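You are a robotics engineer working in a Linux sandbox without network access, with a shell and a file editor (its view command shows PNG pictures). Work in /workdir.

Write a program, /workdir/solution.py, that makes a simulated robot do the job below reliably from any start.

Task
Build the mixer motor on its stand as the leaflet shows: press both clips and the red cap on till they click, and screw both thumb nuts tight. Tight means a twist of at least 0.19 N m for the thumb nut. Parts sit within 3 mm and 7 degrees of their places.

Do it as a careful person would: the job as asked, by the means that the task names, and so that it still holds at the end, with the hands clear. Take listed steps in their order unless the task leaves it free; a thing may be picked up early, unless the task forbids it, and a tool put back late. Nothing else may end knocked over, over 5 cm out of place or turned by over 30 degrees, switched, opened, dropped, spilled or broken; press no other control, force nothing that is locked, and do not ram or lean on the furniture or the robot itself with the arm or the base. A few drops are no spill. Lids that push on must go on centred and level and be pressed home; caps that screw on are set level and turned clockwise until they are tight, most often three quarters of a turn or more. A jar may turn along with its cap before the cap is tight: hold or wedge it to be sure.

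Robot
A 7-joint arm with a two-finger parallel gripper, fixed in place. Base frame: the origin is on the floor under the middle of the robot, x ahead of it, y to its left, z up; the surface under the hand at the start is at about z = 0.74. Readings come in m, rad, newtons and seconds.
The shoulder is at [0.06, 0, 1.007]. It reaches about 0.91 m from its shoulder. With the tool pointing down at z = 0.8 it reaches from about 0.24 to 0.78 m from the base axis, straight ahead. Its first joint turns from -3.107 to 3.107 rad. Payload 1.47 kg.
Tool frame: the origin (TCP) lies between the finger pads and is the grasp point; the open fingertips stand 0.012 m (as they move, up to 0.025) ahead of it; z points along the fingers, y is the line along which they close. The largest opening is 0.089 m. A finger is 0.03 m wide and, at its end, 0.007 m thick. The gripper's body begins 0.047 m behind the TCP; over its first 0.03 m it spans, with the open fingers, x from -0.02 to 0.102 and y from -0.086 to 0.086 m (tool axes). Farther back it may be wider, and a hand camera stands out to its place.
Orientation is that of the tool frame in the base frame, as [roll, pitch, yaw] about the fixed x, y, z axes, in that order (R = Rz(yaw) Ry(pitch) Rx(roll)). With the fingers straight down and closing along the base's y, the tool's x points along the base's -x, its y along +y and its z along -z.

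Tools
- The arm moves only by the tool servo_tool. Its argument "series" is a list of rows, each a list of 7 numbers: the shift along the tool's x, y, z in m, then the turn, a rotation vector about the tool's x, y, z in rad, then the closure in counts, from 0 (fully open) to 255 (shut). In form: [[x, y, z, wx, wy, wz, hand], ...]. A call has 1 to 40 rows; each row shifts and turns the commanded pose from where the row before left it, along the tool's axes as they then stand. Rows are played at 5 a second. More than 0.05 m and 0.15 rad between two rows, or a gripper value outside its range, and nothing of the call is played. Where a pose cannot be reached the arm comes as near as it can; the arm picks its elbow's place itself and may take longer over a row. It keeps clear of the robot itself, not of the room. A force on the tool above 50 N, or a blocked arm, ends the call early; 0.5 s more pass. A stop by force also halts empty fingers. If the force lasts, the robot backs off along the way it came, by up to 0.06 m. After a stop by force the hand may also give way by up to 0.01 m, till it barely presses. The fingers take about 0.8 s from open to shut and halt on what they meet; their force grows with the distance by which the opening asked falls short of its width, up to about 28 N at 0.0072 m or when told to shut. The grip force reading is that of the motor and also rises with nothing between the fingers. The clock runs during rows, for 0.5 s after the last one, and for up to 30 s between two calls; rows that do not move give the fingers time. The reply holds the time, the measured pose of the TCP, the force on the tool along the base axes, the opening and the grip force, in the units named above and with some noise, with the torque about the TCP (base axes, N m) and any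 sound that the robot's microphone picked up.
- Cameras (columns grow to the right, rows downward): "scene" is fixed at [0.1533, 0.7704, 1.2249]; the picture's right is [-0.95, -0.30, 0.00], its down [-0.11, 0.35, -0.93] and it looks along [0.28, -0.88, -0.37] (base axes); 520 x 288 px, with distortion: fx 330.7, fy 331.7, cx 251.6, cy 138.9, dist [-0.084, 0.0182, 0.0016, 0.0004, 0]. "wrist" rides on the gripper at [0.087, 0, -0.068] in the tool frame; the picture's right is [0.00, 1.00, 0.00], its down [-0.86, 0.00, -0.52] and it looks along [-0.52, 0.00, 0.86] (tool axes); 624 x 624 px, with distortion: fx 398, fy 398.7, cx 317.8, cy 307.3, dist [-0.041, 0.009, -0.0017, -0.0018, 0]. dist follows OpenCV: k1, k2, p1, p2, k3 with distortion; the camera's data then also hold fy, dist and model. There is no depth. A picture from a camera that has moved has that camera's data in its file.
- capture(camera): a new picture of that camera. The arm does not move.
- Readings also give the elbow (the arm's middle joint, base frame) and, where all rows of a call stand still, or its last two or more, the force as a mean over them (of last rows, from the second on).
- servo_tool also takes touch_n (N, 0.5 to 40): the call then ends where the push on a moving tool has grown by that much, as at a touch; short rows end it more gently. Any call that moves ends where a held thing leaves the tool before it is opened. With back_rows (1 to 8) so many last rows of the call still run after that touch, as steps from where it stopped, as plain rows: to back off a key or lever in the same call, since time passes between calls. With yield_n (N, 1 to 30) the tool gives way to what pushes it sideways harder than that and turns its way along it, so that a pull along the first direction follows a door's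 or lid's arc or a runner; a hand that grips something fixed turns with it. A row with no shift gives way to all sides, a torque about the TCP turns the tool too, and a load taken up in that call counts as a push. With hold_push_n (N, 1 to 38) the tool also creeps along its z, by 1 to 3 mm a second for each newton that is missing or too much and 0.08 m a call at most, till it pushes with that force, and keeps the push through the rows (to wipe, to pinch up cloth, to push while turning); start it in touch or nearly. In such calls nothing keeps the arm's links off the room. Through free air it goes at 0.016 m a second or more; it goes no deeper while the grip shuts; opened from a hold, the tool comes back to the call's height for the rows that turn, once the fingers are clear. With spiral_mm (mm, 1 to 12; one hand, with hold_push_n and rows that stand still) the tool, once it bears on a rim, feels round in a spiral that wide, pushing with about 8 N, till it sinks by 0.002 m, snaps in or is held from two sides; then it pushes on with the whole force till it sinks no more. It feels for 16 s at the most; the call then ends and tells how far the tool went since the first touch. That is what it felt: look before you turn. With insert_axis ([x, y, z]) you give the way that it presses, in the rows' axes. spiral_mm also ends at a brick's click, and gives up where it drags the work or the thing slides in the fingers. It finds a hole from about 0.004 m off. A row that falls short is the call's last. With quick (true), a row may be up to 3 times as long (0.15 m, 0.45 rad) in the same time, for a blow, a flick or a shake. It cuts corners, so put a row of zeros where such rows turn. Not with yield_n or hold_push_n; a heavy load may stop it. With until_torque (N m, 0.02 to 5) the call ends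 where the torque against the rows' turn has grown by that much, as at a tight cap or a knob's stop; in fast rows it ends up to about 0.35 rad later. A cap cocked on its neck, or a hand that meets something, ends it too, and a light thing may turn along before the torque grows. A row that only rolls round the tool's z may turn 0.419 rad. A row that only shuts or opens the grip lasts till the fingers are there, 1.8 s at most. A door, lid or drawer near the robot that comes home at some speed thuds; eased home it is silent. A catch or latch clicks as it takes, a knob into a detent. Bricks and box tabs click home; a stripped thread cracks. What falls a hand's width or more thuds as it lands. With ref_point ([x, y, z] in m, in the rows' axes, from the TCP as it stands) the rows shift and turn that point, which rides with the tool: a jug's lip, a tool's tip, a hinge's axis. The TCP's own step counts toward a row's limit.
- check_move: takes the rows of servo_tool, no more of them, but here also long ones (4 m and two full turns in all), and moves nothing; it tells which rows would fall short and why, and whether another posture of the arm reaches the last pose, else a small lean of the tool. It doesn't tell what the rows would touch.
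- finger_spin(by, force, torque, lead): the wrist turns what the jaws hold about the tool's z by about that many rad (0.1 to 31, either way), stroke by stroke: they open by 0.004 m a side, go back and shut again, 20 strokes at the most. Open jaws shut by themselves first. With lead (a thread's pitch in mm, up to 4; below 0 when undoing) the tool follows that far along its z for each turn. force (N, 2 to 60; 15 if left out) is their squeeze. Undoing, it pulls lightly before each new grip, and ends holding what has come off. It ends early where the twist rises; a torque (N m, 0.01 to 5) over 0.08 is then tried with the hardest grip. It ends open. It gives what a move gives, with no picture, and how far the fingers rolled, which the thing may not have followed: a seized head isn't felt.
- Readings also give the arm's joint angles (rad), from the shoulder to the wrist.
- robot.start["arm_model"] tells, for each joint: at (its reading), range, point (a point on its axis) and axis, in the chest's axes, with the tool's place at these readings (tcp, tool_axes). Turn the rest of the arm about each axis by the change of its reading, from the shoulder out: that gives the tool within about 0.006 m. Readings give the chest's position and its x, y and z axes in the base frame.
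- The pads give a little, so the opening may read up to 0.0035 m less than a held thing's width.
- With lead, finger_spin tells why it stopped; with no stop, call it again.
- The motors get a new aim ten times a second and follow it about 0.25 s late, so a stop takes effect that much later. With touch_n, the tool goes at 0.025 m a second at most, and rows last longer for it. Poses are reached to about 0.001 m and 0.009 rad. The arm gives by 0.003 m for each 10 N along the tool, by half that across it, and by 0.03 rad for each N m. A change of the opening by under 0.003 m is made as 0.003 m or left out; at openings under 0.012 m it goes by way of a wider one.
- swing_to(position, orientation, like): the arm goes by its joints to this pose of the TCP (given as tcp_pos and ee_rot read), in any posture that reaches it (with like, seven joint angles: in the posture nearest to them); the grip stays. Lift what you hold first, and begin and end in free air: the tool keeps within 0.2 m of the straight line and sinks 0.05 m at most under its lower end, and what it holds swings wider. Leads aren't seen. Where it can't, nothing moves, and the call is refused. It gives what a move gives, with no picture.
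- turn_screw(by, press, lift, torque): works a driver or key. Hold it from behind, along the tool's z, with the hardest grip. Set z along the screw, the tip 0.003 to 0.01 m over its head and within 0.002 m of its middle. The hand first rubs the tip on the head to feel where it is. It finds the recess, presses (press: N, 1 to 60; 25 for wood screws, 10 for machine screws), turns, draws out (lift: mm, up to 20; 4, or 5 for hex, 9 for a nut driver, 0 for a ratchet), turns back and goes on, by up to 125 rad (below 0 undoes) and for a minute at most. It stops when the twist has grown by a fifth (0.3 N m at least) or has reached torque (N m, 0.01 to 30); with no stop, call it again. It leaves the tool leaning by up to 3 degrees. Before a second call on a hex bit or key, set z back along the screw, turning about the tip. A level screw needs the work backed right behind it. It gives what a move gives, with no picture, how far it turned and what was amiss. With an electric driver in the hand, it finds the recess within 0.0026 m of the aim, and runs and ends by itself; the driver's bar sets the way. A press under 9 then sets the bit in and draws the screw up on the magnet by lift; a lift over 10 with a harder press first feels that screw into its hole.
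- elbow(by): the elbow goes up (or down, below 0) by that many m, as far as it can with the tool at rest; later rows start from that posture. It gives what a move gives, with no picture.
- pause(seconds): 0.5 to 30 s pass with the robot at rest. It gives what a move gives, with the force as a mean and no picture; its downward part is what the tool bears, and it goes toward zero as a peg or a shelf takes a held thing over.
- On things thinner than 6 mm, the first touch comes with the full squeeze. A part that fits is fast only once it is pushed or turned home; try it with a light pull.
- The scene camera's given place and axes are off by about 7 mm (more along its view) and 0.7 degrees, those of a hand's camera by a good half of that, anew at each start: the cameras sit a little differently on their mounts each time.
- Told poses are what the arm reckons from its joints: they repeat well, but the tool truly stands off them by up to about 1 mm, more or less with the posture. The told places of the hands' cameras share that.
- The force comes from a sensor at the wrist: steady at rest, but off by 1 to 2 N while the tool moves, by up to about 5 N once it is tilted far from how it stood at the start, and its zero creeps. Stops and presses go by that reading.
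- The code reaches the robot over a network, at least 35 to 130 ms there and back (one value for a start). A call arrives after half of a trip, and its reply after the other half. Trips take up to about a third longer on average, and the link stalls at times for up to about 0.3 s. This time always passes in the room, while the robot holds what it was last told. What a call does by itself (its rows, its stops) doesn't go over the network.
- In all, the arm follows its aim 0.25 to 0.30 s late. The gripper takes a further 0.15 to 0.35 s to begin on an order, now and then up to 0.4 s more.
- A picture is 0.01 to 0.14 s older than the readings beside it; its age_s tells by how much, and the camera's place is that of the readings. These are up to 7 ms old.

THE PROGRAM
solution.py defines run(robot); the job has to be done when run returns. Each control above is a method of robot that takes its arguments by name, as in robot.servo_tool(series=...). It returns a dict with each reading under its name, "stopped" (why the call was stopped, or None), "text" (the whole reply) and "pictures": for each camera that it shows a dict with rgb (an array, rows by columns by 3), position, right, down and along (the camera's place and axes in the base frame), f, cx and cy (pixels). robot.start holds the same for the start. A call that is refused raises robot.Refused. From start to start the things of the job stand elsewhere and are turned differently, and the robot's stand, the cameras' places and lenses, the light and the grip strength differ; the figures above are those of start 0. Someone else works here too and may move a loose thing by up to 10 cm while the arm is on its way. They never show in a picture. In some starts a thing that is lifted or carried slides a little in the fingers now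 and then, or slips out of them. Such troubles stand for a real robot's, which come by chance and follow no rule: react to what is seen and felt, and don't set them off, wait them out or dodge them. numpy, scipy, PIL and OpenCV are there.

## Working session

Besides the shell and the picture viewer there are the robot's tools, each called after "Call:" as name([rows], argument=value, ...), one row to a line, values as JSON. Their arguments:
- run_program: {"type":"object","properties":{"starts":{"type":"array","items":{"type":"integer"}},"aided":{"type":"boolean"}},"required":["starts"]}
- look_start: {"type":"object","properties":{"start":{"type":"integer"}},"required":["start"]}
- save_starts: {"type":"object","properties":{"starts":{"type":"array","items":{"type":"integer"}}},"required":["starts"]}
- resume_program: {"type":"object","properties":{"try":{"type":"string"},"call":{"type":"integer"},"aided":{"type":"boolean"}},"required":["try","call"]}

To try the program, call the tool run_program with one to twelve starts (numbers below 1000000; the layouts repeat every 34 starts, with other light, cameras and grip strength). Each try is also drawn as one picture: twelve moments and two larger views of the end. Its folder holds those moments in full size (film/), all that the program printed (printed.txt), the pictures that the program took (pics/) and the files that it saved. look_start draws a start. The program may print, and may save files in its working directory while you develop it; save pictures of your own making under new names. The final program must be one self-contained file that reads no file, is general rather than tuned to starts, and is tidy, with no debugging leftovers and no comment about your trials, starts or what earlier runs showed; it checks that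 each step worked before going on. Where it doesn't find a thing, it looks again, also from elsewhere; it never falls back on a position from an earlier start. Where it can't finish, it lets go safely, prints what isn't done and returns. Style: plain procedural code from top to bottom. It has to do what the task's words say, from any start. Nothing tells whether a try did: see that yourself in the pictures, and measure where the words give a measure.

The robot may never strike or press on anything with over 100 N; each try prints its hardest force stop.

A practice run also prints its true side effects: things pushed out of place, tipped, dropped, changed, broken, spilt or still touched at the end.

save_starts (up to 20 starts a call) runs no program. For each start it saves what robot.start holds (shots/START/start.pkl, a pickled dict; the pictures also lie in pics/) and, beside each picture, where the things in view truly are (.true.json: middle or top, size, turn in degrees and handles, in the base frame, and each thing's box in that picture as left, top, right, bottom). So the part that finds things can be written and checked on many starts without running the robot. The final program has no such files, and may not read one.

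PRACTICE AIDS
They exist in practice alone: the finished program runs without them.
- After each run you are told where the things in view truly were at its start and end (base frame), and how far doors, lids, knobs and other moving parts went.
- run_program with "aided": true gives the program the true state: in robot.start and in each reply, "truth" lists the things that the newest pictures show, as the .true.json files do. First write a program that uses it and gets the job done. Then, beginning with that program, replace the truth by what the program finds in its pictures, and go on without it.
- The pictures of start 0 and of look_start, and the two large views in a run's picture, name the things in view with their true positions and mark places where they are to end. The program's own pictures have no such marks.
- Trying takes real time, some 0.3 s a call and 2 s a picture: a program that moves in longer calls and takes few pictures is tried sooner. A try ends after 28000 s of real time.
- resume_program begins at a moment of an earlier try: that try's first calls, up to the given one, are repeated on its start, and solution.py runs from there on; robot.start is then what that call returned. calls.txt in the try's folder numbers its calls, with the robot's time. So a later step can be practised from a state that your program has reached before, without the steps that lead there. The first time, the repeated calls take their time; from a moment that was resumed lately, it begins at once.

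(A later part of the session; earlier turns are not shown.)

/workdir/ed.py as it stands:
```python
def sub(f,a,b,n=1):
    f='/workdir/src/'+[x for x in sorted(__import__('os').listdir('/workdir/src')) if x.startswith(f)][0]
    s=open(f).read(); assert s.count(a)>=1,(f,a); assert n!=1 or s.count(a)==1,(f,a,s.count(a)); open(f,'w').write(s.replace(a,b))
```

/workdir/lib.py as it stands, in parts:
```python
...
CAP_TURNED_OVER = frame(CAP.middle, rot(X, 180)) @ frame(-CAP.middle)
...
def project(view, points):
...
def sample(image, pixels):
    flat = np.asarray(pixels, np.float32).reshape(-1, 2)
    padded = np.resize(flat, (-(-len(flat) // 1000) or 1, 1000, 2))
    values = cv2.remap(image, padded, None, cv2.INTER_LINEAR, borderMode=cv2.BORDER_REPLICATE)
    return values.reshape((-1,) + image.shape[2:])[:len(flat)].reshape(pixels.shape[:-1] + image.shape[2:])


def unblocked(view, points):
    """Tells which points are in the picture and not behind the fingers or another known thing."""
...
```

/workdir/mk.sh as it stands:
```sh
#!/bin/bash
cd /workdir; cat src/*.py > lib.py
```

View /workdir/tmp/see.png

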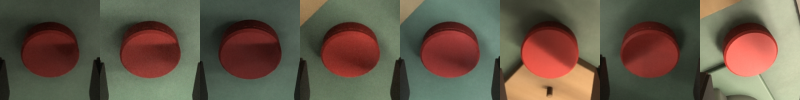

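```bash
cd /workdir && grep -n "weigh_cap\|face_views\|CAP_TURNED_OVER" src/*.py && wc -l src/*.py
```

```text
src/20_models.py:94:CAP_TURNED_OVER = frame(CAP.middle, rot(X, 180)) @ frame(-CAP.middle)
src/70_handle.py:37:def face_views(job, part):
src/70_handle.py:46:def weigh_cap(job, part, views):
src/70_handle.py:60:        part.pose = part.pose @ CAP_TURNED_OVER
src/70_handle.py:90:    views = face_views(job, part) + side_views(job, hover)
src/70_handle.py:107:                weigh_cap(job, part, views)
   185 src/10_geometry.py
   168 src/20_models.py
   177 src/30_vision.py
   400 src/40_arm.py
   266 src/45_find.py
   206 src/50_look.py
   307 src/60_plan.py
   384 src/70_handle.py
   106 src/80_main.py
  2199 total
```

```bash
cd /workdir && cat src/70_handle.py
```

```text
# ---------------------------------------------------------------- taking a part

def focused(job, views, kind, T, without):
    return [aimed(job, view, middle_of(kind, T), 1.3 * kind.radius + 8, without) for view in views]


def on_motor(kind, T):
    middle = middle_of(kind, T)
    return np.linalg.norm(middle[:2]) < 48 and middle[2] > 17


def refit(job, part, views):
    """The score and the pose of a loose part near the pose in which it was last seen."""
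    kind, T = part.kind, part.pose
    shown = focused(job, views, kind, T, [part])
    if on_motor(kind, T):
        return fit(kind.model, T, shown, (2, 2, 2, 8, 8, 8), pivot=kind.middle)[::-1]
    score, T = settled(job, kind, sweep(kind.model, [T], shown, 4, 0.5, 1.5)[0][1], shown)
    afloat, sight = height_over(job.floor, apply(T, kind.skin)) - 0.6, middle_of(kind, T) - views[-1].pose[:3, 3]
    return score, shifted(T, sight / -sight[2] * afloat) if 0 < afloat < 3 else T


def weigh_brush(job, part, views):
    """A brush is only a little longer than high: adds up what the views tell of the way it lies."""
    other = part.pose @ BRUSH_ON_END
    for view in focused(job, views, BRUSH, part.pose, [part]):
        so, otherwise = (fit(BRUSH.model, T, [view], (1, 1, 1, 0, 0, 3), (4, 3, 2, 2), pivot=BRUSH.middle)[1]
                         for T in (part.pose, other))
        part.sure += so - otherwise
    say(job, "weigh", part.sure)  #dev
    if part.sure < 0:
        part.pose, part.sure = other, -part.sure


def face_views(job, part):
    """A picture of one of the faces of a cap that stands on its rim."""
    if part.kind is not CAP or abs(part.pose[2, 2]) > 0.5:
        return []
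    middle = middle_of(CAP, part.pose)
    facing = heading(part.pose[:3, 2]) - heading(shoulder_way(job, middle))
    return look_at(job, middle, 170, facing + np.array([0, 180, 30, 210, -30, 150]), (-10, 0))


def weigh_cap(job, part, views):
    """The cap's closed face is the evenly shaded one: turns its pose over if the views show it the other way round."""
    grid = np.array(list(itertools.product(np.arange(-16, 16.1, 0.8), repeat=2)))
    disc, faces = grid[np.linalg.norm(grid, axis=1) < 16], []
    for view in focused(job, views, CAP, part.pose, [part]):
        sight = unit(apply(inverse(part.pose), view.pose[:3, 3]) - CAP.middle)
        P = apply(part.pose, np.c_[disc, np.full(len(disc), CAP.top * (sight[2] > 0))])
        rgb = sample(view.rgb.astype(np.float32), project(view, P))
        free = unblocked(view, P) & (rgb[:, 0] > 1.35 * rgb[:, 1])
        if abs(sight[2]) > 0.35 and free.mean() > 0.6:
            shade, plane = np.log(rgb[free].sum(1) + 10), np.c_[disc[free], np.ones(free.sum())]
            faces.append((np.percentile(np.abs(shade - plane @ np.linalg.lstsq(plane, shade, rcond=None)[0]), 75), sight[2] > 0))
    say(job, "faces", np.array(faces, float).ravel())  #dev
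    if faces and (min(faces)[0] < 0.1) != min(faces)[1]:
        part.pose = part.pose @ CAP_TURNED_OVER


def carried(kind, old, new):
    """The least motion that takes a part from the one pose to the other."""
    if kind.round:
        new = min((new @ S for S in kind.same), key=lambda T: between(old[:3, 2], T[:3, 2]))
        return frame(new[:3, 3], turn_onto(old[:3, 2], new[:3, 2]) @ old[:3, :3]) @ inverse(old)
    return min((new @ S @ inverse(old) for S in kind.same), key=angle_of)


def side_views(job, hover):
    """A picture from beside and behind a pose, with the hand turned the same way."""
    return look_from(job, (hover @ frame(offset) for offset in
                           [(-45, 30, -45), (-45, -30, -45), (0, 45, -50), (0, -45, -50), (0, 45, -90), (0, -45, -90)]))


def lose(job, part, why):
    """Forgets where a part is, so that it is looked for there first."""
    job.lost_at.append(middle_of(part.kind, part.pose))
    part.pose, part.doubts = None, part.doubts + 1
    give_up(why)


def approach(job, part, move):
    """Brings the open hand over a part and looks closely. Gives the pose for the grip, or None if the part lies otherwise."""
    kind, start = part.kind, move.start.pose
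    set_fingers(job, move.grip.width + 2 * move.gap)
    tips = apply(move.pick, hand_points(round(move.grip.width))[0])[:, 2].min()
    hover = shifted(move.pick, np.clip(apply(start, kind.skin)[:, 2].max() + 14 - tips, 25, 70) * Z)
    views = face_views(job, part) + side_views(job, hover)
    for last in (False, True):
        if last:
            part.failed.append(move.pick)
            travel(job, *(carried(kind, start, part.pose) @ T for T in (hover, move.pick)))
            part.failed.pop()
            views.append(look(job))
        if views:
            score, T = refit(job, part, views)
            say(job, "refit", score, np.array(difference(kind, start, T)), middle_of(kind, T), tilt_of(kind, T), job.robot.miss(kind, T))  #dev
            least = LIKELY - 0.04 * min(part.doubts + 2 * (kind in (BRUSH, CHOKE)), 3)
            if score < least or last and refit(job, part, views[-1:])[0] < 0.25:
                lose(job, part, f"the {kind.name} is no longer where it was")
            part.pose = T
            if last and kind is BRUSH:
                weigh_brush(job, part, views)
            if last and kind is CAP:
                weigh_cap(job, part, views)
            distance, angle = difference(kind, start, part.pose)
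            if distance > 7 or angle > 9:
                return None
    pick = carried(kind, start, part.pose) @ move.pick
    as_planned = distance < 2.5 and angle < 4
    if as_planned or hand_room(site(job, part, part.pose), pick, move.grip.width, move.gap, np.zeros(3))[0] > -1.5:
        return pick


def lower(job, goal, force=3.0, **options):
    """Sinks to a pose, but stops at a touch. Gives how far above the pose the tool ends."""
    glide(job, goal, touch_n=force, **options)
    return job.tool[2, 3] - goal[2, 3]


def depth_of(kind, where, T):
    """How far a part at T has to rise to be clear of all that stands round it."""
    return max(-height_over(where.bare(5), apply(T, kind.skin)), 0)


def take(job, part, move, pick):
    """Grips a part and lifts it."""
    kind, width = part.kind, move.grip.width
    above = shifted(pick, (job.aim[2, 3] - pick[2, 3]) * Z)
    part.failed.append(pick)
    move_to(job, above)
    if lower(job, pick) > 2.5 and lower(job, pick) > 2.5:
        say(job, "blocked", job.tool[:3, 3] - pick[:3, 3], np.array(job.reply["contact_force"]))  #dev
        move_to(job, above)
        lose(job, part, f"something is in the way of the fingers at the {kind.name}")
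    set_fingers(job, 0)
    say(job, "grip", job.opening, width, job.reply["grasp_force"], np.array(job.reply["contact_force"]), job.tool[:3, 3] - pick[:3, 3])  #dev
    if not (4 if move.grip.rough else width - 3) < job.opening < width + 1.5:
        set_fingers(job, max(width, job.opening) + 2 * move.gap)
        move_to(job, above)
        lose(job, part, f"the {kind.name} was not gripped as planned")
    job.held, job.width, job.taken_at, job.grip = part, job.opening, pick, move.grip
    job.in_hand = shifted(inverse(move.pick) @ move.start.pose, (inverse(job.tool) @ pick)[:3, 3] * (1, 0, 1))
    move_to(job, shifted(job.aim, max(40, on_motor(kind, part.pose) * depth_of(kind, move.start, part.pose) + 10) * Z), stride=14)


def check_hold(job, view, suspect):
    """Finds how the part sits in the fingers now: as it was taken, rolled on the pads, or slid and swung between them."""
    part, kind, axes = job.held, job.held.kind, view.tool[:3, :3]
    shown = focused(job, [view], kind, view.tool @ job.in_hand, [part])
    pivot = apply(inverse(job.in_hand), (0, 0, 18))

    def best_of(starts, slack):
        return max((fit(kind.model, S, shown, slack, (5, 4, 3, 2, 2, 2), axes, pivot) for S in starts), key=lambda pair: pair[1])

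    T, match = best_of([view.tool @ job.in_hand], (1.2, 0.3, 0.8, 0.3, 0.6, 0.5))
    still, rolled, slid = match, (0, 0), (0, 0)  #dev
    if not kind.round and not job.grip.reach[0]:
        starts = [T @ frame(job.grip.centre, rot(Z, angle)) @ frame(-job.grip.centre) for angle in np.arange(-15, 15.1, 1.0)]
        rolled = best_of([S for _, S in sweep(kind.model, starts, shown, 0, 1)[:2]], (0.7, 0.3, 0.5, 0.3, 0.6, 0.7))
        T, match = rolled if rolled[1] > match + 0.015 else (T, match)
    if suspect or match < 0.42:
        about, down = frame(apply(T, pivot), axes), unit(axes[:, 1] * axes[2, 1] - Z)
        starts = [shifted(about @ frame(R=rot(Y, angle)) @ inverse(about) @ T, 4 * down)
                  for angle in (0, -3, 3, -6, 6, -10, 10, -15, 15, -21, 21)]
        starts = [T] + [S for _, S in sweep(kind.model, starts, shown, 6, 0.5, 1.0, [down])[:3]]
        slid = best_of(starts, (1.5, 0.3, 1.5, 0.5, 4, 0.7))
        T, match = slid if slid[1] > match + 0.1 else (T, match)
    change = inverse(view.tool) @ T @ inverse(job.in_hand)  #dev
    say(job, "hold", float(still), float(max(rolled[1], slid[1])), apply(inverse(view.tool), middle_of(kind, T)) - middle_of(kind, job.in_hand), np.degrees(rotvec(change[:3, :3]))[1:], job.robot.miss(kind, T))  #dev
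    job.in_hand = inverse(view.tool) @ T
    if match < 0.22:
        give_up(f"the {kind.name} does not sit in the fingers as it should")


# ---------------------------------------------------------------- setting a part down or into the motor

SHORT = 3.4


def host_error(job, seat, views):
    """How the thing that takes a part stands off the pose it was thought to have."""
    host = next((p for p in job.parts if p.fitted and p.kind is seat.host), None)
    if host:
        model, T, shown = host.kind.model, host.pose, focused(job, views, host.kind, host.pose, [host])
    else:
        model, T, shown = STAND, np.eye(4), [aimed(job, view, 70 * Z, 110, [STAND]) for view in views]
    found, match = fit(model, T, shown, (1, 1, 0.7, 0, 0, 1 if seat.host is PLATE else 0), (4, 3, 2, 2))
    say(job, "host", match, found[:3, 3] - T[:3, 3], np.degrees(rotvec((found @ inverse(T))[:3, :3]))[2])  #dev
    return found @ inverse(T) if match > 0.25 else np.eye(4)


def placing_pose(job, move):
    """The tool's pose that has the held part at the goal, and how far above that the hand has to stop."""
    kind = job.held.kind
    exact, options = carried(kind, job.aim @ job.in_hand, move.end) @ job.aim, []
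    for turn in (0, 4, -4, 8, -8, 15, -15) if kind.round else (0,):
        T = move.end @ frame(R=rot(Z, turn)) @ inverse(move.end) @ exact
        options.append((T, max(-hand_room(move.goal, T, move.grip.width, 3, np.zeros(3))[0], 0), abs(turn) / 10))
    T, lift, _ = min(options, key=lambda option: option[1] + option[2])
    change = inverse(shifted(move.place, -move.lift * Z)) @ exact
    if lift > move.goal.fall + 2.5 and np.linalg.norm(change[:3, 3]) < 2.5 and angle_of(change) < 2.5:
        T, lift = exact, move.lift + 1
    if lift > move.goal.fall + 2.5 or all(posture(job, shifted(T, lift * Z), near) is None for near in (job.joints, None)):
        say(job, "lift", lift)  #dev
        give_up(f"there is no room for the hand to set the {kind.name} down")
    return T, lift


def feel_in(job, place):
    """Lets a part that bears on a rim feel for its way in. Gives how far above its place the tool ends."""
    note(job, job.robot.servo_tool(series=[[0.0] * 6 + [job.closure]] * 3, hold_push_n=6, spiral_mm=3,
                                   insert_axis=(job.aim[:3, :3].T @ -Z).tolist()))
    say(job, "spiral", job.tool[:3, 3] - place[:3, 3], np.array(job.reply["contact_force"]))  #dev
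    job.aim = job.tool
    return job.tool[2, 3] - place[2, 3]


def insert(job, place, seat, may_feel):
    """Lowers the held part till it rests, or the hand has to stop. Tells whether it got to its place."""
    bottom = place[2, 3] - 2
    short = lower(job, shifted(place, -2 * Z)) - 2
    say(job, "set", short, bool(job.reply["stopped"]), (job.tool[:3, 3] - place[:3, 3])[:2], (job.tool @ job.in_hand)[:3, 3])  #dev
    if not seat:
        return short < SHORT + 2
    if short > SHORT - 1 or seat.kind is NUT:
        lower(job, shifted(job.aim, (bottom - job.aim[2, 3]) * Z), 7, yield_n=1.5)
        job.aim, short = job.tool, job.tool[2, 3] - place[2, 3]
        say(job, "yield", short, bool(job.reply["stopped"]), (job.tool[:3, 3] - place[:3, 3])[:2], np.array(job.reply["contact_force"]))  #dev
    if short > SHORT and may_feel:
        short = feel_in(job, place)
        if seat.host is None and np.linalg.norm((job.tool[:3, 3] - place[:3, 3])[:2]) > 3:
            return False
        if short > SHORT:
            short = lower(job, shifted(job.aim, (bottom - job.aim[2, 3]) * Z)) - 2
    return short < SHORT or job.clicked


def bring(job, move):
    """Carries the held part to the goal of a move and lowers it there. Gives the way back up."""
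    kind, goal = job.held.kind, move.goal
    proud = THREAD if goal.seat and kind is NUT else 0
    entry = max(depth_of(kind, goal, move.end), move.lift) + 12
    hover = shifted(move.place, (entry - move.lift) * Z)
    views = side_views(job, hover) if goal.seat else []
    for attempt in range(3):
        travel(job, hover, move.place)
        if not move.grip.rough:
            views = views[:1] + [look(job)]
            check_hold(job, views[-1], attempt > 0)
        error = host_error(job, goal.seat, views) if goal.seat else np.eye(4)
        place, lift = placing_pose(job, move)
        lift = max(lift, proud)
        place = error @ shifted(place, lift * Z)
        hover = shifted(place, (entry - lift) * Z)
        move_to(job, hover)
        if insert(job, place, goal.seat, attempt > 0):
            return (entry - lift + 25) * Z
        move_to(job, shifted(job.aim, (hover[2, 3] - job.aim[2, 3]) * Z), stride=10)
        if not goal.seat:
            job.lost_at.append(move.end[:3, 3])
            break
    give_up(f"the {kind.name} does not go to its place")


def press_home(job, most):
    """Pushes down in small steps till a click is heard or the push has grown to the given force."""
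    start, rest = job.aim, job.reply["contact_force"][2]
    for depth in np.arange(2, 28, 0.8):
        if job.clicked or job.reply["contact_force"][2] - rest > most or not glide(job, shifted(start, -depth * Z)):
            break
    say(job, "press", job.clicked, depth, np.array(job.reply["contact_force"]), job.tool[:3, 3] - start[:3, 3])  #dev
    glide(job, start)
    return job.clicked


def over_motor(job, part, point, turns, opening):
    """Brings the hand, pointing down, 30 mm over the pose that has its fingertips at a point. Gives that pose, or None."""
    ground = obstacles(job, [part])
    points = np.vstack(hand_points(round(opening)))
    for yaw, aside in sorted(turns, key=lambda turn: angle_of(job.aim[:3, :3].T @ rot(Z, turn[0]) @ DOWN)):
        T = frame(point + aside + tip_ahead(opening) * Z, rot(Z, yaw) @ DOWN)
        joints = posture(job, T)
        if joints is not None and arm_room(job, ground, joints) > 0 and height_over(ground(3), apply(T, points)) > -2:
            set_fingers(job, opening)
            if try_travel(job, shifted(T, 30 * Z), T):
                return T


def press_with_tips(job, part, force):
    """Pushes a part down with the shut fingers. Tells whether it clicked."""
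    top = apply(part.pose, part.kind.top * Z)
    outward = np.sign(top[1]) * Y * 8 * (part.kind is CLIP)
    T = over_motor(job, part, top, [(0, 0), (180, 0), (90, outward), (270, outward)], 0)
    if T is None:
        return False
    clicked = lower(job, shifted(T, -5 * Z)) < 12 and press_home(job, force)
    move_to(job, shifted(job.aim, 45 * Z), stride=20)
    return clicked


def twists_to(job, torque):
    """Turns the nut on slowly with the hardest grip. Tells whether the twist rose to the given torque."""
    if job.joints[6] > 1.5:
        glide(job, job.aim @ frame(R=rot(Z, -75)))
    set_fingers(job, 0)
    rows = [[0.0] * 5 + [0.045, job.closure]] * 25
    reached = job.opening > 20 and "torque" in str(note(job, job.robot.servo_tool(series=rows, until_torque=torque))["stopped"])
    say(job, "twist", torque, reached, job.opening, job.joints, job.reply["stopped"])  #dev
    job.aim = job.tool
    set_fingers(job, 38)
    return reached


def screw_down(job, seat):
    """Spins the nut between the fingers till it bears, then tightens it. Tells whether it is tight."""
    for _ in range(6):
        reply = note(job, job.robot.finger_spin(by=31, torque=0.15, lead=1.0))
        job.aim, job.closure = job.tool, counts_for(job.opening)
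        say(job, "spin", reply.get("fingers rolled"), job.tool[:3, 3], reply["stopped"])  #dev
        if (reply["stopped"] or reply["fingers rolled"] < 12) and any(twists_to(job, torque) for torque in TWISTS):
            return True
        if job.tool[2, 3] - tip_ahead(job.opening) < seat.pose[2, 3] + 15 or "nothing" in str(reply["stopped"]):
            break
    return False


def tighten(job, part, seat):
    """Takes hold of a nut that is on its stud and screws it down. Tells whether it is tight."""
    T = over_motor(job, part, np.r_[seat.pose[:2, 3], part.pose[2, 3] + 20.5], [(yaw, 0) for yaw in range(0, 360, 30)], 38)
    if T is None:
        return False
    tight = lower(job, T) < 2.5 and screw_down(job, seat)
    move_to(job, shifted(job.aim, 45 * Z), stride=20)
    return tight


def seen_in_seat(job, part, seat):
    """Looks at a part that was let go over its seat. Tells whether it sits there; if not, notes where it is."""
    kind, views = part.kind, [look(job)] + side_views(job, job.aim)
    error = np.eye(4) if kind is ARMATURE else host_error(job, seat, views)
    home = min(alike_poses(kind, seat.pose), key=lambda T: angle_of(inverse(T) @ part.pose))
    shown = focused(job, views, kind, home, [part])
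    match = fit(kind.model, error @ home, shown, (0.7, 0.7, 1, 1, 1, 1), (4, 3, 2, 2))[1]
    tilts = [np.eye(3)] + [rot(rot(Z, a) @ X, 16) for a in range(0, 360, 45)]
    starts = [error @ home @ frame(kind.middle + up * Z, R) @ frame(-kind.middle) for R in tilts for up in (0, 3, 6, 10)]
    T, best = max((fit(kind.model, S, shown, (1.5, 1.5, 2, 6, 6, 4), (4, 3, 2, 2, 2), pivot=kind.middle)
                   for _, S in sweep(kind.model, starts, shown, 4, 0.7)[:5]), key=lambda pair: pair[1])
    distance, angle = difference(kind, inverse(error) @ T, home)
    say(job, "inspect", match, best, (inverse(error) @ T)[:3, 3] - home[:3, 3], angle, "true", job.robot.miss(kind, home))  #dev
    seated = max(match, best) > 0.34 and (best < match + 0.14 or distance < 4 and angle < 6)
    part.pose = home if seated else T
    if not seated and best < 0.4:
        lose(job, part, f"the {kind.name} is not in its place")
    return seated


def make_sure(job, part, seat, fast):
    """Checks a part that was let go over its seat, and helps it home if it is nearly there."""
    kind = part.kind
    for helps_left in range(1 if kind is CLIP else 2, -1, -1):
        part.fitted = seen_in_seat(job, part, seat) and fast
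        distance, angle = difference(kind, part.pose, seat.pose)
        if part.fitted or not helps_left or distance > 4 + THREAD or angle > (9 if kind is CLIP else 20):
            return
        fast = tighten(job, part, seat) if kind is NUT else press_with_tips(job, part, 12 if fast else 32) or fast


def put(job, part, move):
    """Sets the held part down at the goal of a move; in its seat, also makes it fast and checks it."""
    kind, seat, job.clicked = part.kind, move.goal.seat, False
    up = bring(job, move)
    if hasattr(job.robot, "hook"): job.robot.hook(job, part, move)  #dev
    job.held, part.pose, part.failed = None, move.end, []
    fast = not seat or kind not in (CLIP, CAP, NUT) or (screw_down(job, seat) if kind is NUT else press_home(job, 24))
    set_fingers(job, move.grip.width + 6)
    move_to(job, shifted(job.aim, up), stride=20)
    if seat:
        make_sure(job, part, seat, fast)
    elif move.grip.rough or not move.goal.steady:
        job.lost_at.append(move.end[:3, 3] * (1, 1, 0))
        part.pose = None
```

```bash
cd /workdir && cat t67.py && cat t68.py
```

```text
"""weigh_cap on the approach views of all dev runs"""
import pickle,dev,lib,glob,re,os
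from lib import *
from multiprocessing import Pool
def one(r):
    out=[]; L=open(r+'/printed.txt').read().split('\n')
    for i,l in enumerate(L):
        if 'PLAN red cap' in l:
            R=[x for x in L[i+1:i+4] if ' refit ' in x][:2]; N=[int(re.match(r'\[(\d+)',x)[1]) for x in R]
            if len(N)<2 or not all(os.path.exists(f'{r}/v/{n}.pkl') for n in N): continue
            D=[pickle.load(open(f'{r}/v/{n}.pkl','rb')) for n in N]; job=dev.restore(D[-1]['job']); V=[place_view(job,dev.fat(d)) for d in D]
            part=next(p for p in job.parts if p.kind is CAP); F=[]; lib.say=lambda j,w,f:F.append(f)
            tilt=re.search(r'tilt(\d+)',R[-1]); tilt=int(tilt[1]) if tilt else 0
            if part.pose is None: continue
            sc,part.pose=refit(job,part,V); weigh_cap(job,part,V); mine=between(Z,part.pose[:3,2])
            out.append((r[5:],N[-1],tilt,round(mine),round(float(sc),2),F[0][::2].round(2).tolist()))
    return out
if __name__=='__main__':
    R=sum(Pool(2).map(one,sorted(glob.glob('runs/02[2-467]_start*')+glob.glob('runs/03[0134]_start*'))),[])
    print(len(R),'worst upright',sorted(min(r[5]) for r in R if r[2]<45 and r[5])[-5:])
    for r in R:
        if abs(r[2]-r[3])>30 or r[2]>45 or not r[5] or max(r[5])>0.085: print(r)
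import pickle,dev,lib
from lib import *
from multiprocessing import Pool
S=[s for s in pickle.load(open('tmp/caps.pkl','rb')) if s[3]>150]
def one(s):
    d=pickle.load(open(f'{s[0]}/v/{s[1]}.pkl','rb')); job=dev.restore(pickle.load(open(s[0]+'/cp_0.pkl','rb'))[1]); v=place_view(job,dev.fat(d))
    part=next(p for p in job.parts if p.kind is CAP); job.parts=[part]; part.pose=frame(s[2])@frame(-CAP.middle); F=[]; lib.say=lambda j,w,f:F.append(f)
    sc,part.pose=refit(job,part,[v]); weigh_cap(job,part,[v]); return (F[0][0],part.pose[2,2],sc,refit(job,part,[v])[0]) if len(F[0]) else (np.nan,)*4
if __name__=='__main__':
    R=np.array(Pool(2).map(one,S)); ok=~np.isnan(R[:,0]); print(len(R),ok.sum(),(R[ok,1]<0).sum(),np.percentile(R[ok][:,[0,2,3]],(0,5,50),axis=0).T.round(2))
```

```bash
cd /workdir && cat src/80_main.py && cat src/50_look.py
```

```text
# ---------------------------------------------------------------- the job

def rise(job):
    """Lifts the hand straight up, clear of the motor and the loose parts."""
    depth = -height_over(obstacles(job, [job.held])(8), apply(job.aim, load_points(job)))
    glide(job, shifted(job.aim, np.clip(depth + 30, 0, 170) * Z), stride=20)


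def recover(job):
    """After a mishap: puts back what is still in the fingers, notes where to look, and lifts the hand clear."""
    part, job.held = job.held, None
    note(job, job.robot.pause(seconds=1))
    job.aim = job.tool
    if part:
        place = job.tool[:3, 3] * (1, 1, 0)
        if job.opening > 2:
            job.held, job.width, place = part, job.opening, middle_of(part.kind, part.pose)
            rise(job)
            travel(job, shifted(job.taken_at, 45 * Z), job.taken_at)
            lower(job, job.taken_at)
            job.held = None
            set_fingers(job, job.opening + 7)
            glide(job, shifted(job.aim, 45 * Z), stride=20)
        else:
            part.failed = []
        job.lost_at.append(place)
        part.pose = None
    rise(job)
    lift_elbow(job)


def attempt(job, step, *arguments):
    """Runs a step; after a mishap in it, brings the hand back to a safe state."""
    for action in [functools.partial(step, job, *arguments)] + [functools.partial(recover, job)] * 3:
        try:
            return action()
        except (RuntimeError, job.robot.Refused) as why:
            print(f"Trying again: {why}.")


def shift_part(job, part, move):
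    say(job, "PLAN", part.kind.name, move.cost, "w", move.grip.width, "lean", round(lean_of(move.pick)), round(lean_of(move.place)), "lift", move.lift, "seat" if move.goal.seat else move.end[:3, 3])  #dev
    pick = approach(job, part, move)
    if pick is not None:
        take(job, part, move, pick)
        put(job, part, move)


def clear_stand(job, seat):
    """Moves one part away that the growing motor would hem in. Tells when there is none left."""
    if job.lost_at:
        search(job, seat.kind)
    for part in loose_parts(job):
        if not part.moves and part.kind is not seat.kind and np.linalg.norm(middle_of(part.kind, part.pose)[:2]) < 170:
            move = part.kind is not ARMATURE and move_ahead(job, part)
            if move:
                return shift_part(job, part, move)
            part.moves = 1
    return True


def work_on(job, seat):
    """Takes the next step toward filling a seat."""
    if job.lost_at or missing(job, seat.kind):
        search(job, seat.kind)
    if missing(job, seat.kind):
        job.patience -= 5
        give_up(f"the {seat.kind.name} was not found")
    shift_part(job, *choose_move(job, seat))


def fitted_count(job):
    return sum(part.fitted for part in job.parts)


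def build(job):
    for number, seat in enumerate(SEATS):
        if fitted_count(job) == number: job.robot.checkpoint(job, number)  #dev
        if number < 2:
            any(attempt(job, clear_stand, seat) for _ in range(12))
        job.keep_clear, job.patience = [], 16
        while fitted_count(job) == number and job.patience > 0:
            job.patience -= 1
            attempt(job, work_on, seat)
        if fitted_count(job) == number:
            break


def stand_back(job):
    """Takes the open hand up and away from the work."""
    if job.held:
        recover(job)
    rise(job)
    set_fingers(job, 90)
    look_at(job, np.array([0, -60, 60.0]), 330, leans=(22, 10, 35))


def run(robot):
    job = begin(robot)
    if any(attempt(job, survey) for _ in range(2)):
        build(job)
    attempt(job, stand_back)
    left = [seat.kind.name for seat in SEATS[fitted_count(job):]]
    print("Not done: " + ", ".join(left) if left else "The motor is built.")
# ---------------------------------------------------------------- looking at the bench

def place_view(job, view):
    """Sets the camera's pose on the bench, and where the hand hides the view."""
    view.pose = job.from_base @ view.told @ job.mount_error
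    view.tool = job.from_base @ view.told @ inverse(job.mount)
    view.blockers = view.hand = [(fingers(view.opening - 0.6) + linkage(view.opening) + BODY[:1], view.tool)]
    return view


def look(job):
    view = make_view(job.robot.capture(camera="wrist")["pictures"]["wrist"])
    view.opening = job.opening
    job.mounts.append(inverse(job.tool) @ job.from_base @ view.told)
    if not job.calibrated:
        job.mount = frame(np.mean(job.mounts, 0)[:3, 3], Rotation.from_matrix(np.array(job.mounts)[:, :3, :3]).mean().as_matrix())
    place_view(job, view)
    job.robot.keep(view)  #dev
    return view


def view_pose(job, target, distance, facing, lean):
    """The tool's pose that has the target in the middle of the picture.

    The camera stands off the tool toward the heading `facing`; lean swings the fingers that way.
    """
    R = rot(Z, facing + 180) @ rot(Y, lean) @ DOWN
    return frame(target - R @ (job.mount[:3, 3] + distance * job.mount[:3, 2]), R)


def look_from(job, poses):
    """Takes a picture from the first of these poses that is free and in reach. Gives it in a list, or none."""
    ground, points = obstacles(job, [job.held]), load_points(job)
    for T in poses:
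        joints = posture(job, T)
        free = joints is not None and arm_room(job, ground, joints) > 10 and height_over(ground(10), apply(T, points)) > 20
        if free and try_travel(job, T, T):
            return [look(job)]
    return []


def look_at(job, target, distance, turns=(0,), leans=(31,)):
    outward = heading(shoulder_way(job, target))
    return look_from(job, (view_pose(job, target, distance + farther, outward + turn, lean)
                           for farther, lean, turn in itertools.product((0, 40, 90), leans, turns)))


def rebase(job, T, views):
    """Makes the pose T the origin of the bench axes."""
    back = inverse(T)
    job.from_base, job.aim, job.tool = back @ job.from_base, back @ job.aim, back @ job.tool
    for view in views:
        place_view(job, view)


def locate_stand(job):
    """Looks down on the bench from high up, ever farther to the sides, till the stand is found."""
    shoulder = shoulder_place(job) * (1, 1, 0)
    ahead = heading(job.tool[:3, 3] - shoulder)
    glide(job, shifted(job.aim, max(390 - job.aim[2, 3], 0) * Z))
    for height, aside in itertools.product((500, 440), (0, -40, 40, -80, 80)):
        T = view_pose(job, shoulder + 500 * rot(Z, ahead + aside) @ X, height, ahead + aside, 31)
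        swing(job, T, posture(job, T))
        view = look(job)
        stand, match = find_stand(view, shoulder)
        if match > 0.45:
            rebase(job, stand, [view])
            return view
    give_up("the stand was not found")


def pad_edges(job, views):
    """Where the tip and the far edge of each open pad show: their middles on the hand, pixels and normals."""
    y, z = views[0].opening / 2 + 0.4, tip_ahead(views[0].opening)
    camera = Record(**{**vars(views[0]), "pose": job.mount @ job.mount_error})
    tone, steps, found = np.mean([view.tone for view in views], (0, 3)), np.arange(-14, 14, 0.25), []
    for k, (a, b) in itertools.product(SIDES, [((10, y, z - 1.8), (-10, y, z - 1.8)), ((-14.9, y, z - 6), (-14.9, y, z - 30))]):
        P = np.linspace(a, b, 13) * (1, k, 1)
        pixels, normals = edge_pixels(camera, np.eye(4), P, k * unit(P[0] - P[1]))
        profile = sample(tone, pixels[:, None] + normals[:, None] * steps[:, None]).mean(0)
        found.append((P[6], pixels[6] + normals[6] * steps[2 + np.argmax(profile[4:] - profile[:-4])], normals[6]))
    return camera, *map(np.array, zip(*found))


def calibrate(job, views, with_pads):
    """Finds how the wrist camera truly sits, together with the stand's place, from views of the stand."""
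    seen, marks = [], STAND.points[::12]
    for view in views:
        if in_picture(view, project(view, (0, 0, 20)), 60):
            T = sweep(STAND, [frame(R=rot(Z, yaw)) for yaw in (-2, 0, 2)], [view], 4 if with_pads else 12, 1.0)[0][1]
            T, match = fit(STAND, T, [view], (5, 5, 4, 1, 1, 2), (4, 3, 2, 2))
            if match > 0.4:
                seen.append((view, project(view, apply(T, marks))))
    if len(seen) < 3:
        give_up("too few good views of the stand")
    camera, pads, pixels, normals = pad_edges(job, views)

    def misses(x):
        error, stand = nudged(np.eye(4), x[:6]), nudged(np.eye(4), np.r_[x[6:9], 0, 0, x[9]])
        camera.pose = job.mount @ error
        out = [x[:6] / (4, 4, 4, 0.5, 0.5, 0.5), [x[10]]]
        out += [((project(camera, pads) - pixels) * normals).sum(1) * with_pads] * 40
        for view, wanted in seen:
            view.pose = job.from_base @ view.told @ error
            out.append((project(view, apply(stand, marks * (1 + x[10] / 100))) - wanted).ravel())
        return np.concatenate(out)

    x = least_squares(misses, np.zeros(11), loss="soft_l1", f_scale=0.4).x
    job.mount_error, job.calibrated = nudged(np.eye(4), x[:6]), True
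    rebase(job, nudged(np.eye(4), np.r_[x[6:9], 0, 0, x[9]]), views)


def stand_views(job):
    return [view for turns, lean in (((0,), 0), ((115, 95), 5), ((-115, -95), 5))
            for view in look_at(job, 50 * Z, 250, turns, (lean, 15))]


def bench_views(job):
    """Pictures from above that cover the mat."""
    spots = [(-290, -130), (-300, 100), (-60, 0), (280, 90), (280, -130), (0, -150)]
    return [view for x, y in spots for view in look_at(job, np.array([x, y, 0.0]), 300, (0,), (22, 10, 35, 0, 45))]


def begin(robot):
    model = robot.start["arm_model"]
    chest = frame(np.array(robot.start["chest position"]) * 1000)
    arm = Record(chest=chest, at=np.array(model["at"]), limits=np.array(model["range"]),
                 points=np.array(model["point"]) * 1000, axes=unit(np.array(model["axis"])),
                 tool=frame(np.array(model["tcp"]) * 1000,
                            Rotation.from_matrix(np.array(model["tool_axes"]).T).as_matrix()))
    job = Record(robot=robot, arm=arm, from_base=frame(-MAT_HEIGHT * Z), closure=0, held=None, clicked=False,
                 parts=[], lost_at=[], keep_clear=[], board=BOARD_NEAR, leaflet=LEAFLET_NEAR,
                 mount_error=np.eye(4), calibrated=False)
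    note(job, robot.start)
    job.aim = job.tool
    job.mount = inverse(job.tool) @ job.from_base @ make_view(robot.start["pictures"]["wrist"]).told
    job.mounts = [job.mount]
    job.floor = fixture_map(job)
    return job


def views_round(job, place, distance):
    """Two pictures of a place from different sides."""
    return [view for turns in ((25, 0, 60), (-70, -40, 100)) for view in look_at(job, place, distance, turns, (15, 25, 0, 40))]


def all_found(job):
    return all(part.pose is not None for part in job.parts)


def find_all(job, views, least):
    """Finds the parts that the views show clearly, then takes a closer look at what is in doubt."""
    doubtful = find_parts(job, views, SURE)
    if doubtful:
        for place in doubtful[:6]:
            views += views_round(job, place, 190)
        find_parts(job, views, least)


def find_fixtures(job, views):
    job.board = find_fixture(BOARD, job.board, views, 25)
    job.leaflet = find_fixture(LEAFLET_FOOT, job.leaflet, views, 75)
    job.floor = fixture_map(job)


def search(job, kind):
    """Looks for lost parts: where one was lost, then all over the bench, then closer and from other sides."""
    set_fingers(job, 90)
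    near = [view for place in job.lost_at for view in views_round(job, place, 260)]
    job.lost_at = []
    if near:
        forget_moved(job, near)
        find_all(job, near, SURE)
    in_doubt = any(part.kind is kind and part.doubts > 1 for part in loose_parts(job))
    if all_found(job) and not in_doubt or not near and not missing(job, kind):
        return
    views = bench_views(job)
    find_fixtures(job, views)
    forget_moved(job, views)
    find_all(job, views, SURE - 0.06)
    grid = itertools.product((-340, -170, 0, 170, 340), (-130, 30))
    corners = [(-320, 200), (-230, 220), (-250, -50), (-80, 30), (80, 30), (250, -50), (270, 220), (350, 200)]
    for turns, spots in (((70, 40, 0), grid), ((-70, -40, 0), corners)):
        if missing(job, kind):
            views += [view for x, y in spots for view in look_at(job, np.array([x, y, 0.0]), 230, turns, (15, 30, 0, 45))]
            find_all(job, views, LIKELY)


def missing(job, kind):
    """Tells whether no loose part of a kind has a known place."""
    return not any(p.kind is kind and not p.fitted and p.pose is not None for p in job.parts)


def survey(job):
    """Finds the stand, the board, the leaflet and the parts. Tells that it got through."""
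    views = [locate_stand(job)] + stand_views(job)
    bench = bench_views(job)
    views += bench
    for with_pads in (False, True):
        calibrate(job, views, with_pads)
    job.mat = mat_colour(bench)
    find_fixtures(job, views)
    job.parts = [Record(kind=kind, pose=None, fitted=False, doubts=0, moves=0, sure=0.0, failed=[])
                 for kind in KINDS for _ in range(kind.count)]
    find_all(job, views, SURE - 0.06)
    return True
```

```bash
cd /workdir && cat > /tmp/e1.py <<'EOF'
from ed import sub
sub('70','''    """The cap's closed face is the evenly shaded one: turns its pose over if the views show it the other way round."""''',
'''    """The cap's closed face is the evenly shaded one: turns its pose over if the views show it the other way round.

    The hand's shadow may lie across it in one view, so it takes more than one view to call a face open.
    """''')
sub('70','''        rgb = sample(view.rgb.astype(np.float32), project(view, P))
        free = unblocked(view, P) & (rgb[:, 0] > 1.35 * rgb[:, 1])
''','''        rgb, free = sample(view.rgb.astype(np.float32), project(view, P)), unblocked(view, P)
''')
sub('70','''    if faces and (min(faces)[0] < 0.1) != min(faces)[1]:
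        part.pose = part.pose @ CAP_TURNED_OVER
''','''    if faces:
        unevenness, should_be_closed = min(faces)
        closed = unevenness < 0.1
        if closed != should_be_closed and (closed or len(views) > 1):
            part.pose = part.pose @ CAP_TURNED_OVER
''')
EOF
cp /tmp/e1.py e1.py && python e1.py && rm e1.py && ./mk.sh && export OMP_NUM_THREADS=1 && time python t67.py && time python t68.py
```

```text
111 worst upright [0.03, 0.04, 0.04, 0.05, 0.06]
('022_start12', 409, 0, 0, 0.83, [0.01, 0.09])
('022_start14', 389, 10, 28, 0.64, [0.04, 0.09])
('022_start14', 394, 10, 29, 0.49, [0.02, 0.12])
('022_start18', 353, 11, 12, 0.78, [0.02, 0.09])
('022_start22', 374, 0, 0, 0.79, [0.02, 0.17])
('024_start43', 382, 0, 0, 0.77, [0.01, 0.12])
('024_start53', 540, 0, 0, 0.77, [0.01, 0.09])
('024_start60', 484, 0, 0, 0.77, [0.01, 0.1])
('026_start110', 407, 0, 0, 0.76, [0.03, 0.13])
('026_start136', 421, 18, 18, 0.78, [0.04, 0.15])
('027_start139', 570, 0, 0, 0.82, [0.02, 0.15])
('027_start145', 424, 0, 2, 0.76, [0.01, 0.1])
('027_start146', 410, 0, 1, 0.77, [0.01, 0.1])
('027_start152', 455, 0, 1, 0.77, [0.03, 0.1])
('030_start158', 507, 0, 0, 0.83, [0.02, 0.19])
('030_start162', 493, 0, 0, 0.8, [0.01, 0.11])
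('030_start184', 435, 0, 11, 0.77, [0.01, 0.11])
('031_start226', 431, 0, 0, 0.79, [0.01, 0.18])
('033_start1023', 428, 0, 0, 0.78, [0.02, 0.16])
('033_start252', 402, 10, 11, 0.8, [0.01, 0.1])
('033_start256', 412, 11, 12, 0.74, [0.02, 0.09])
('034_start264', 428, 0, 0, 0.81, [0.02, 0.1])
('034_start266', 469, 90, 90, 0.79, [])
('034_start266', 528, 90, 90, 0.7, [])
('034_start266', 583, 90, 90, 0.6, [0.04])
('034_start266', 612, 180, 180, 0.78, [0.38, 0.22])
('034_start266', 632, 90, 90, 0.73, [])
('034_start269', 496, 0, 0, 0.83, [0.03, 0.1])
165 147 0 [[0.14 0.18 0.26]
 [0.78 0.79 0.85]
 [0.78 0.79 0.85]]
real	0m11.968s
user	0m20.901s
sys	0m0.366s

real	0m10.211s
user	0m19.109s
sys	0m0.260s
```

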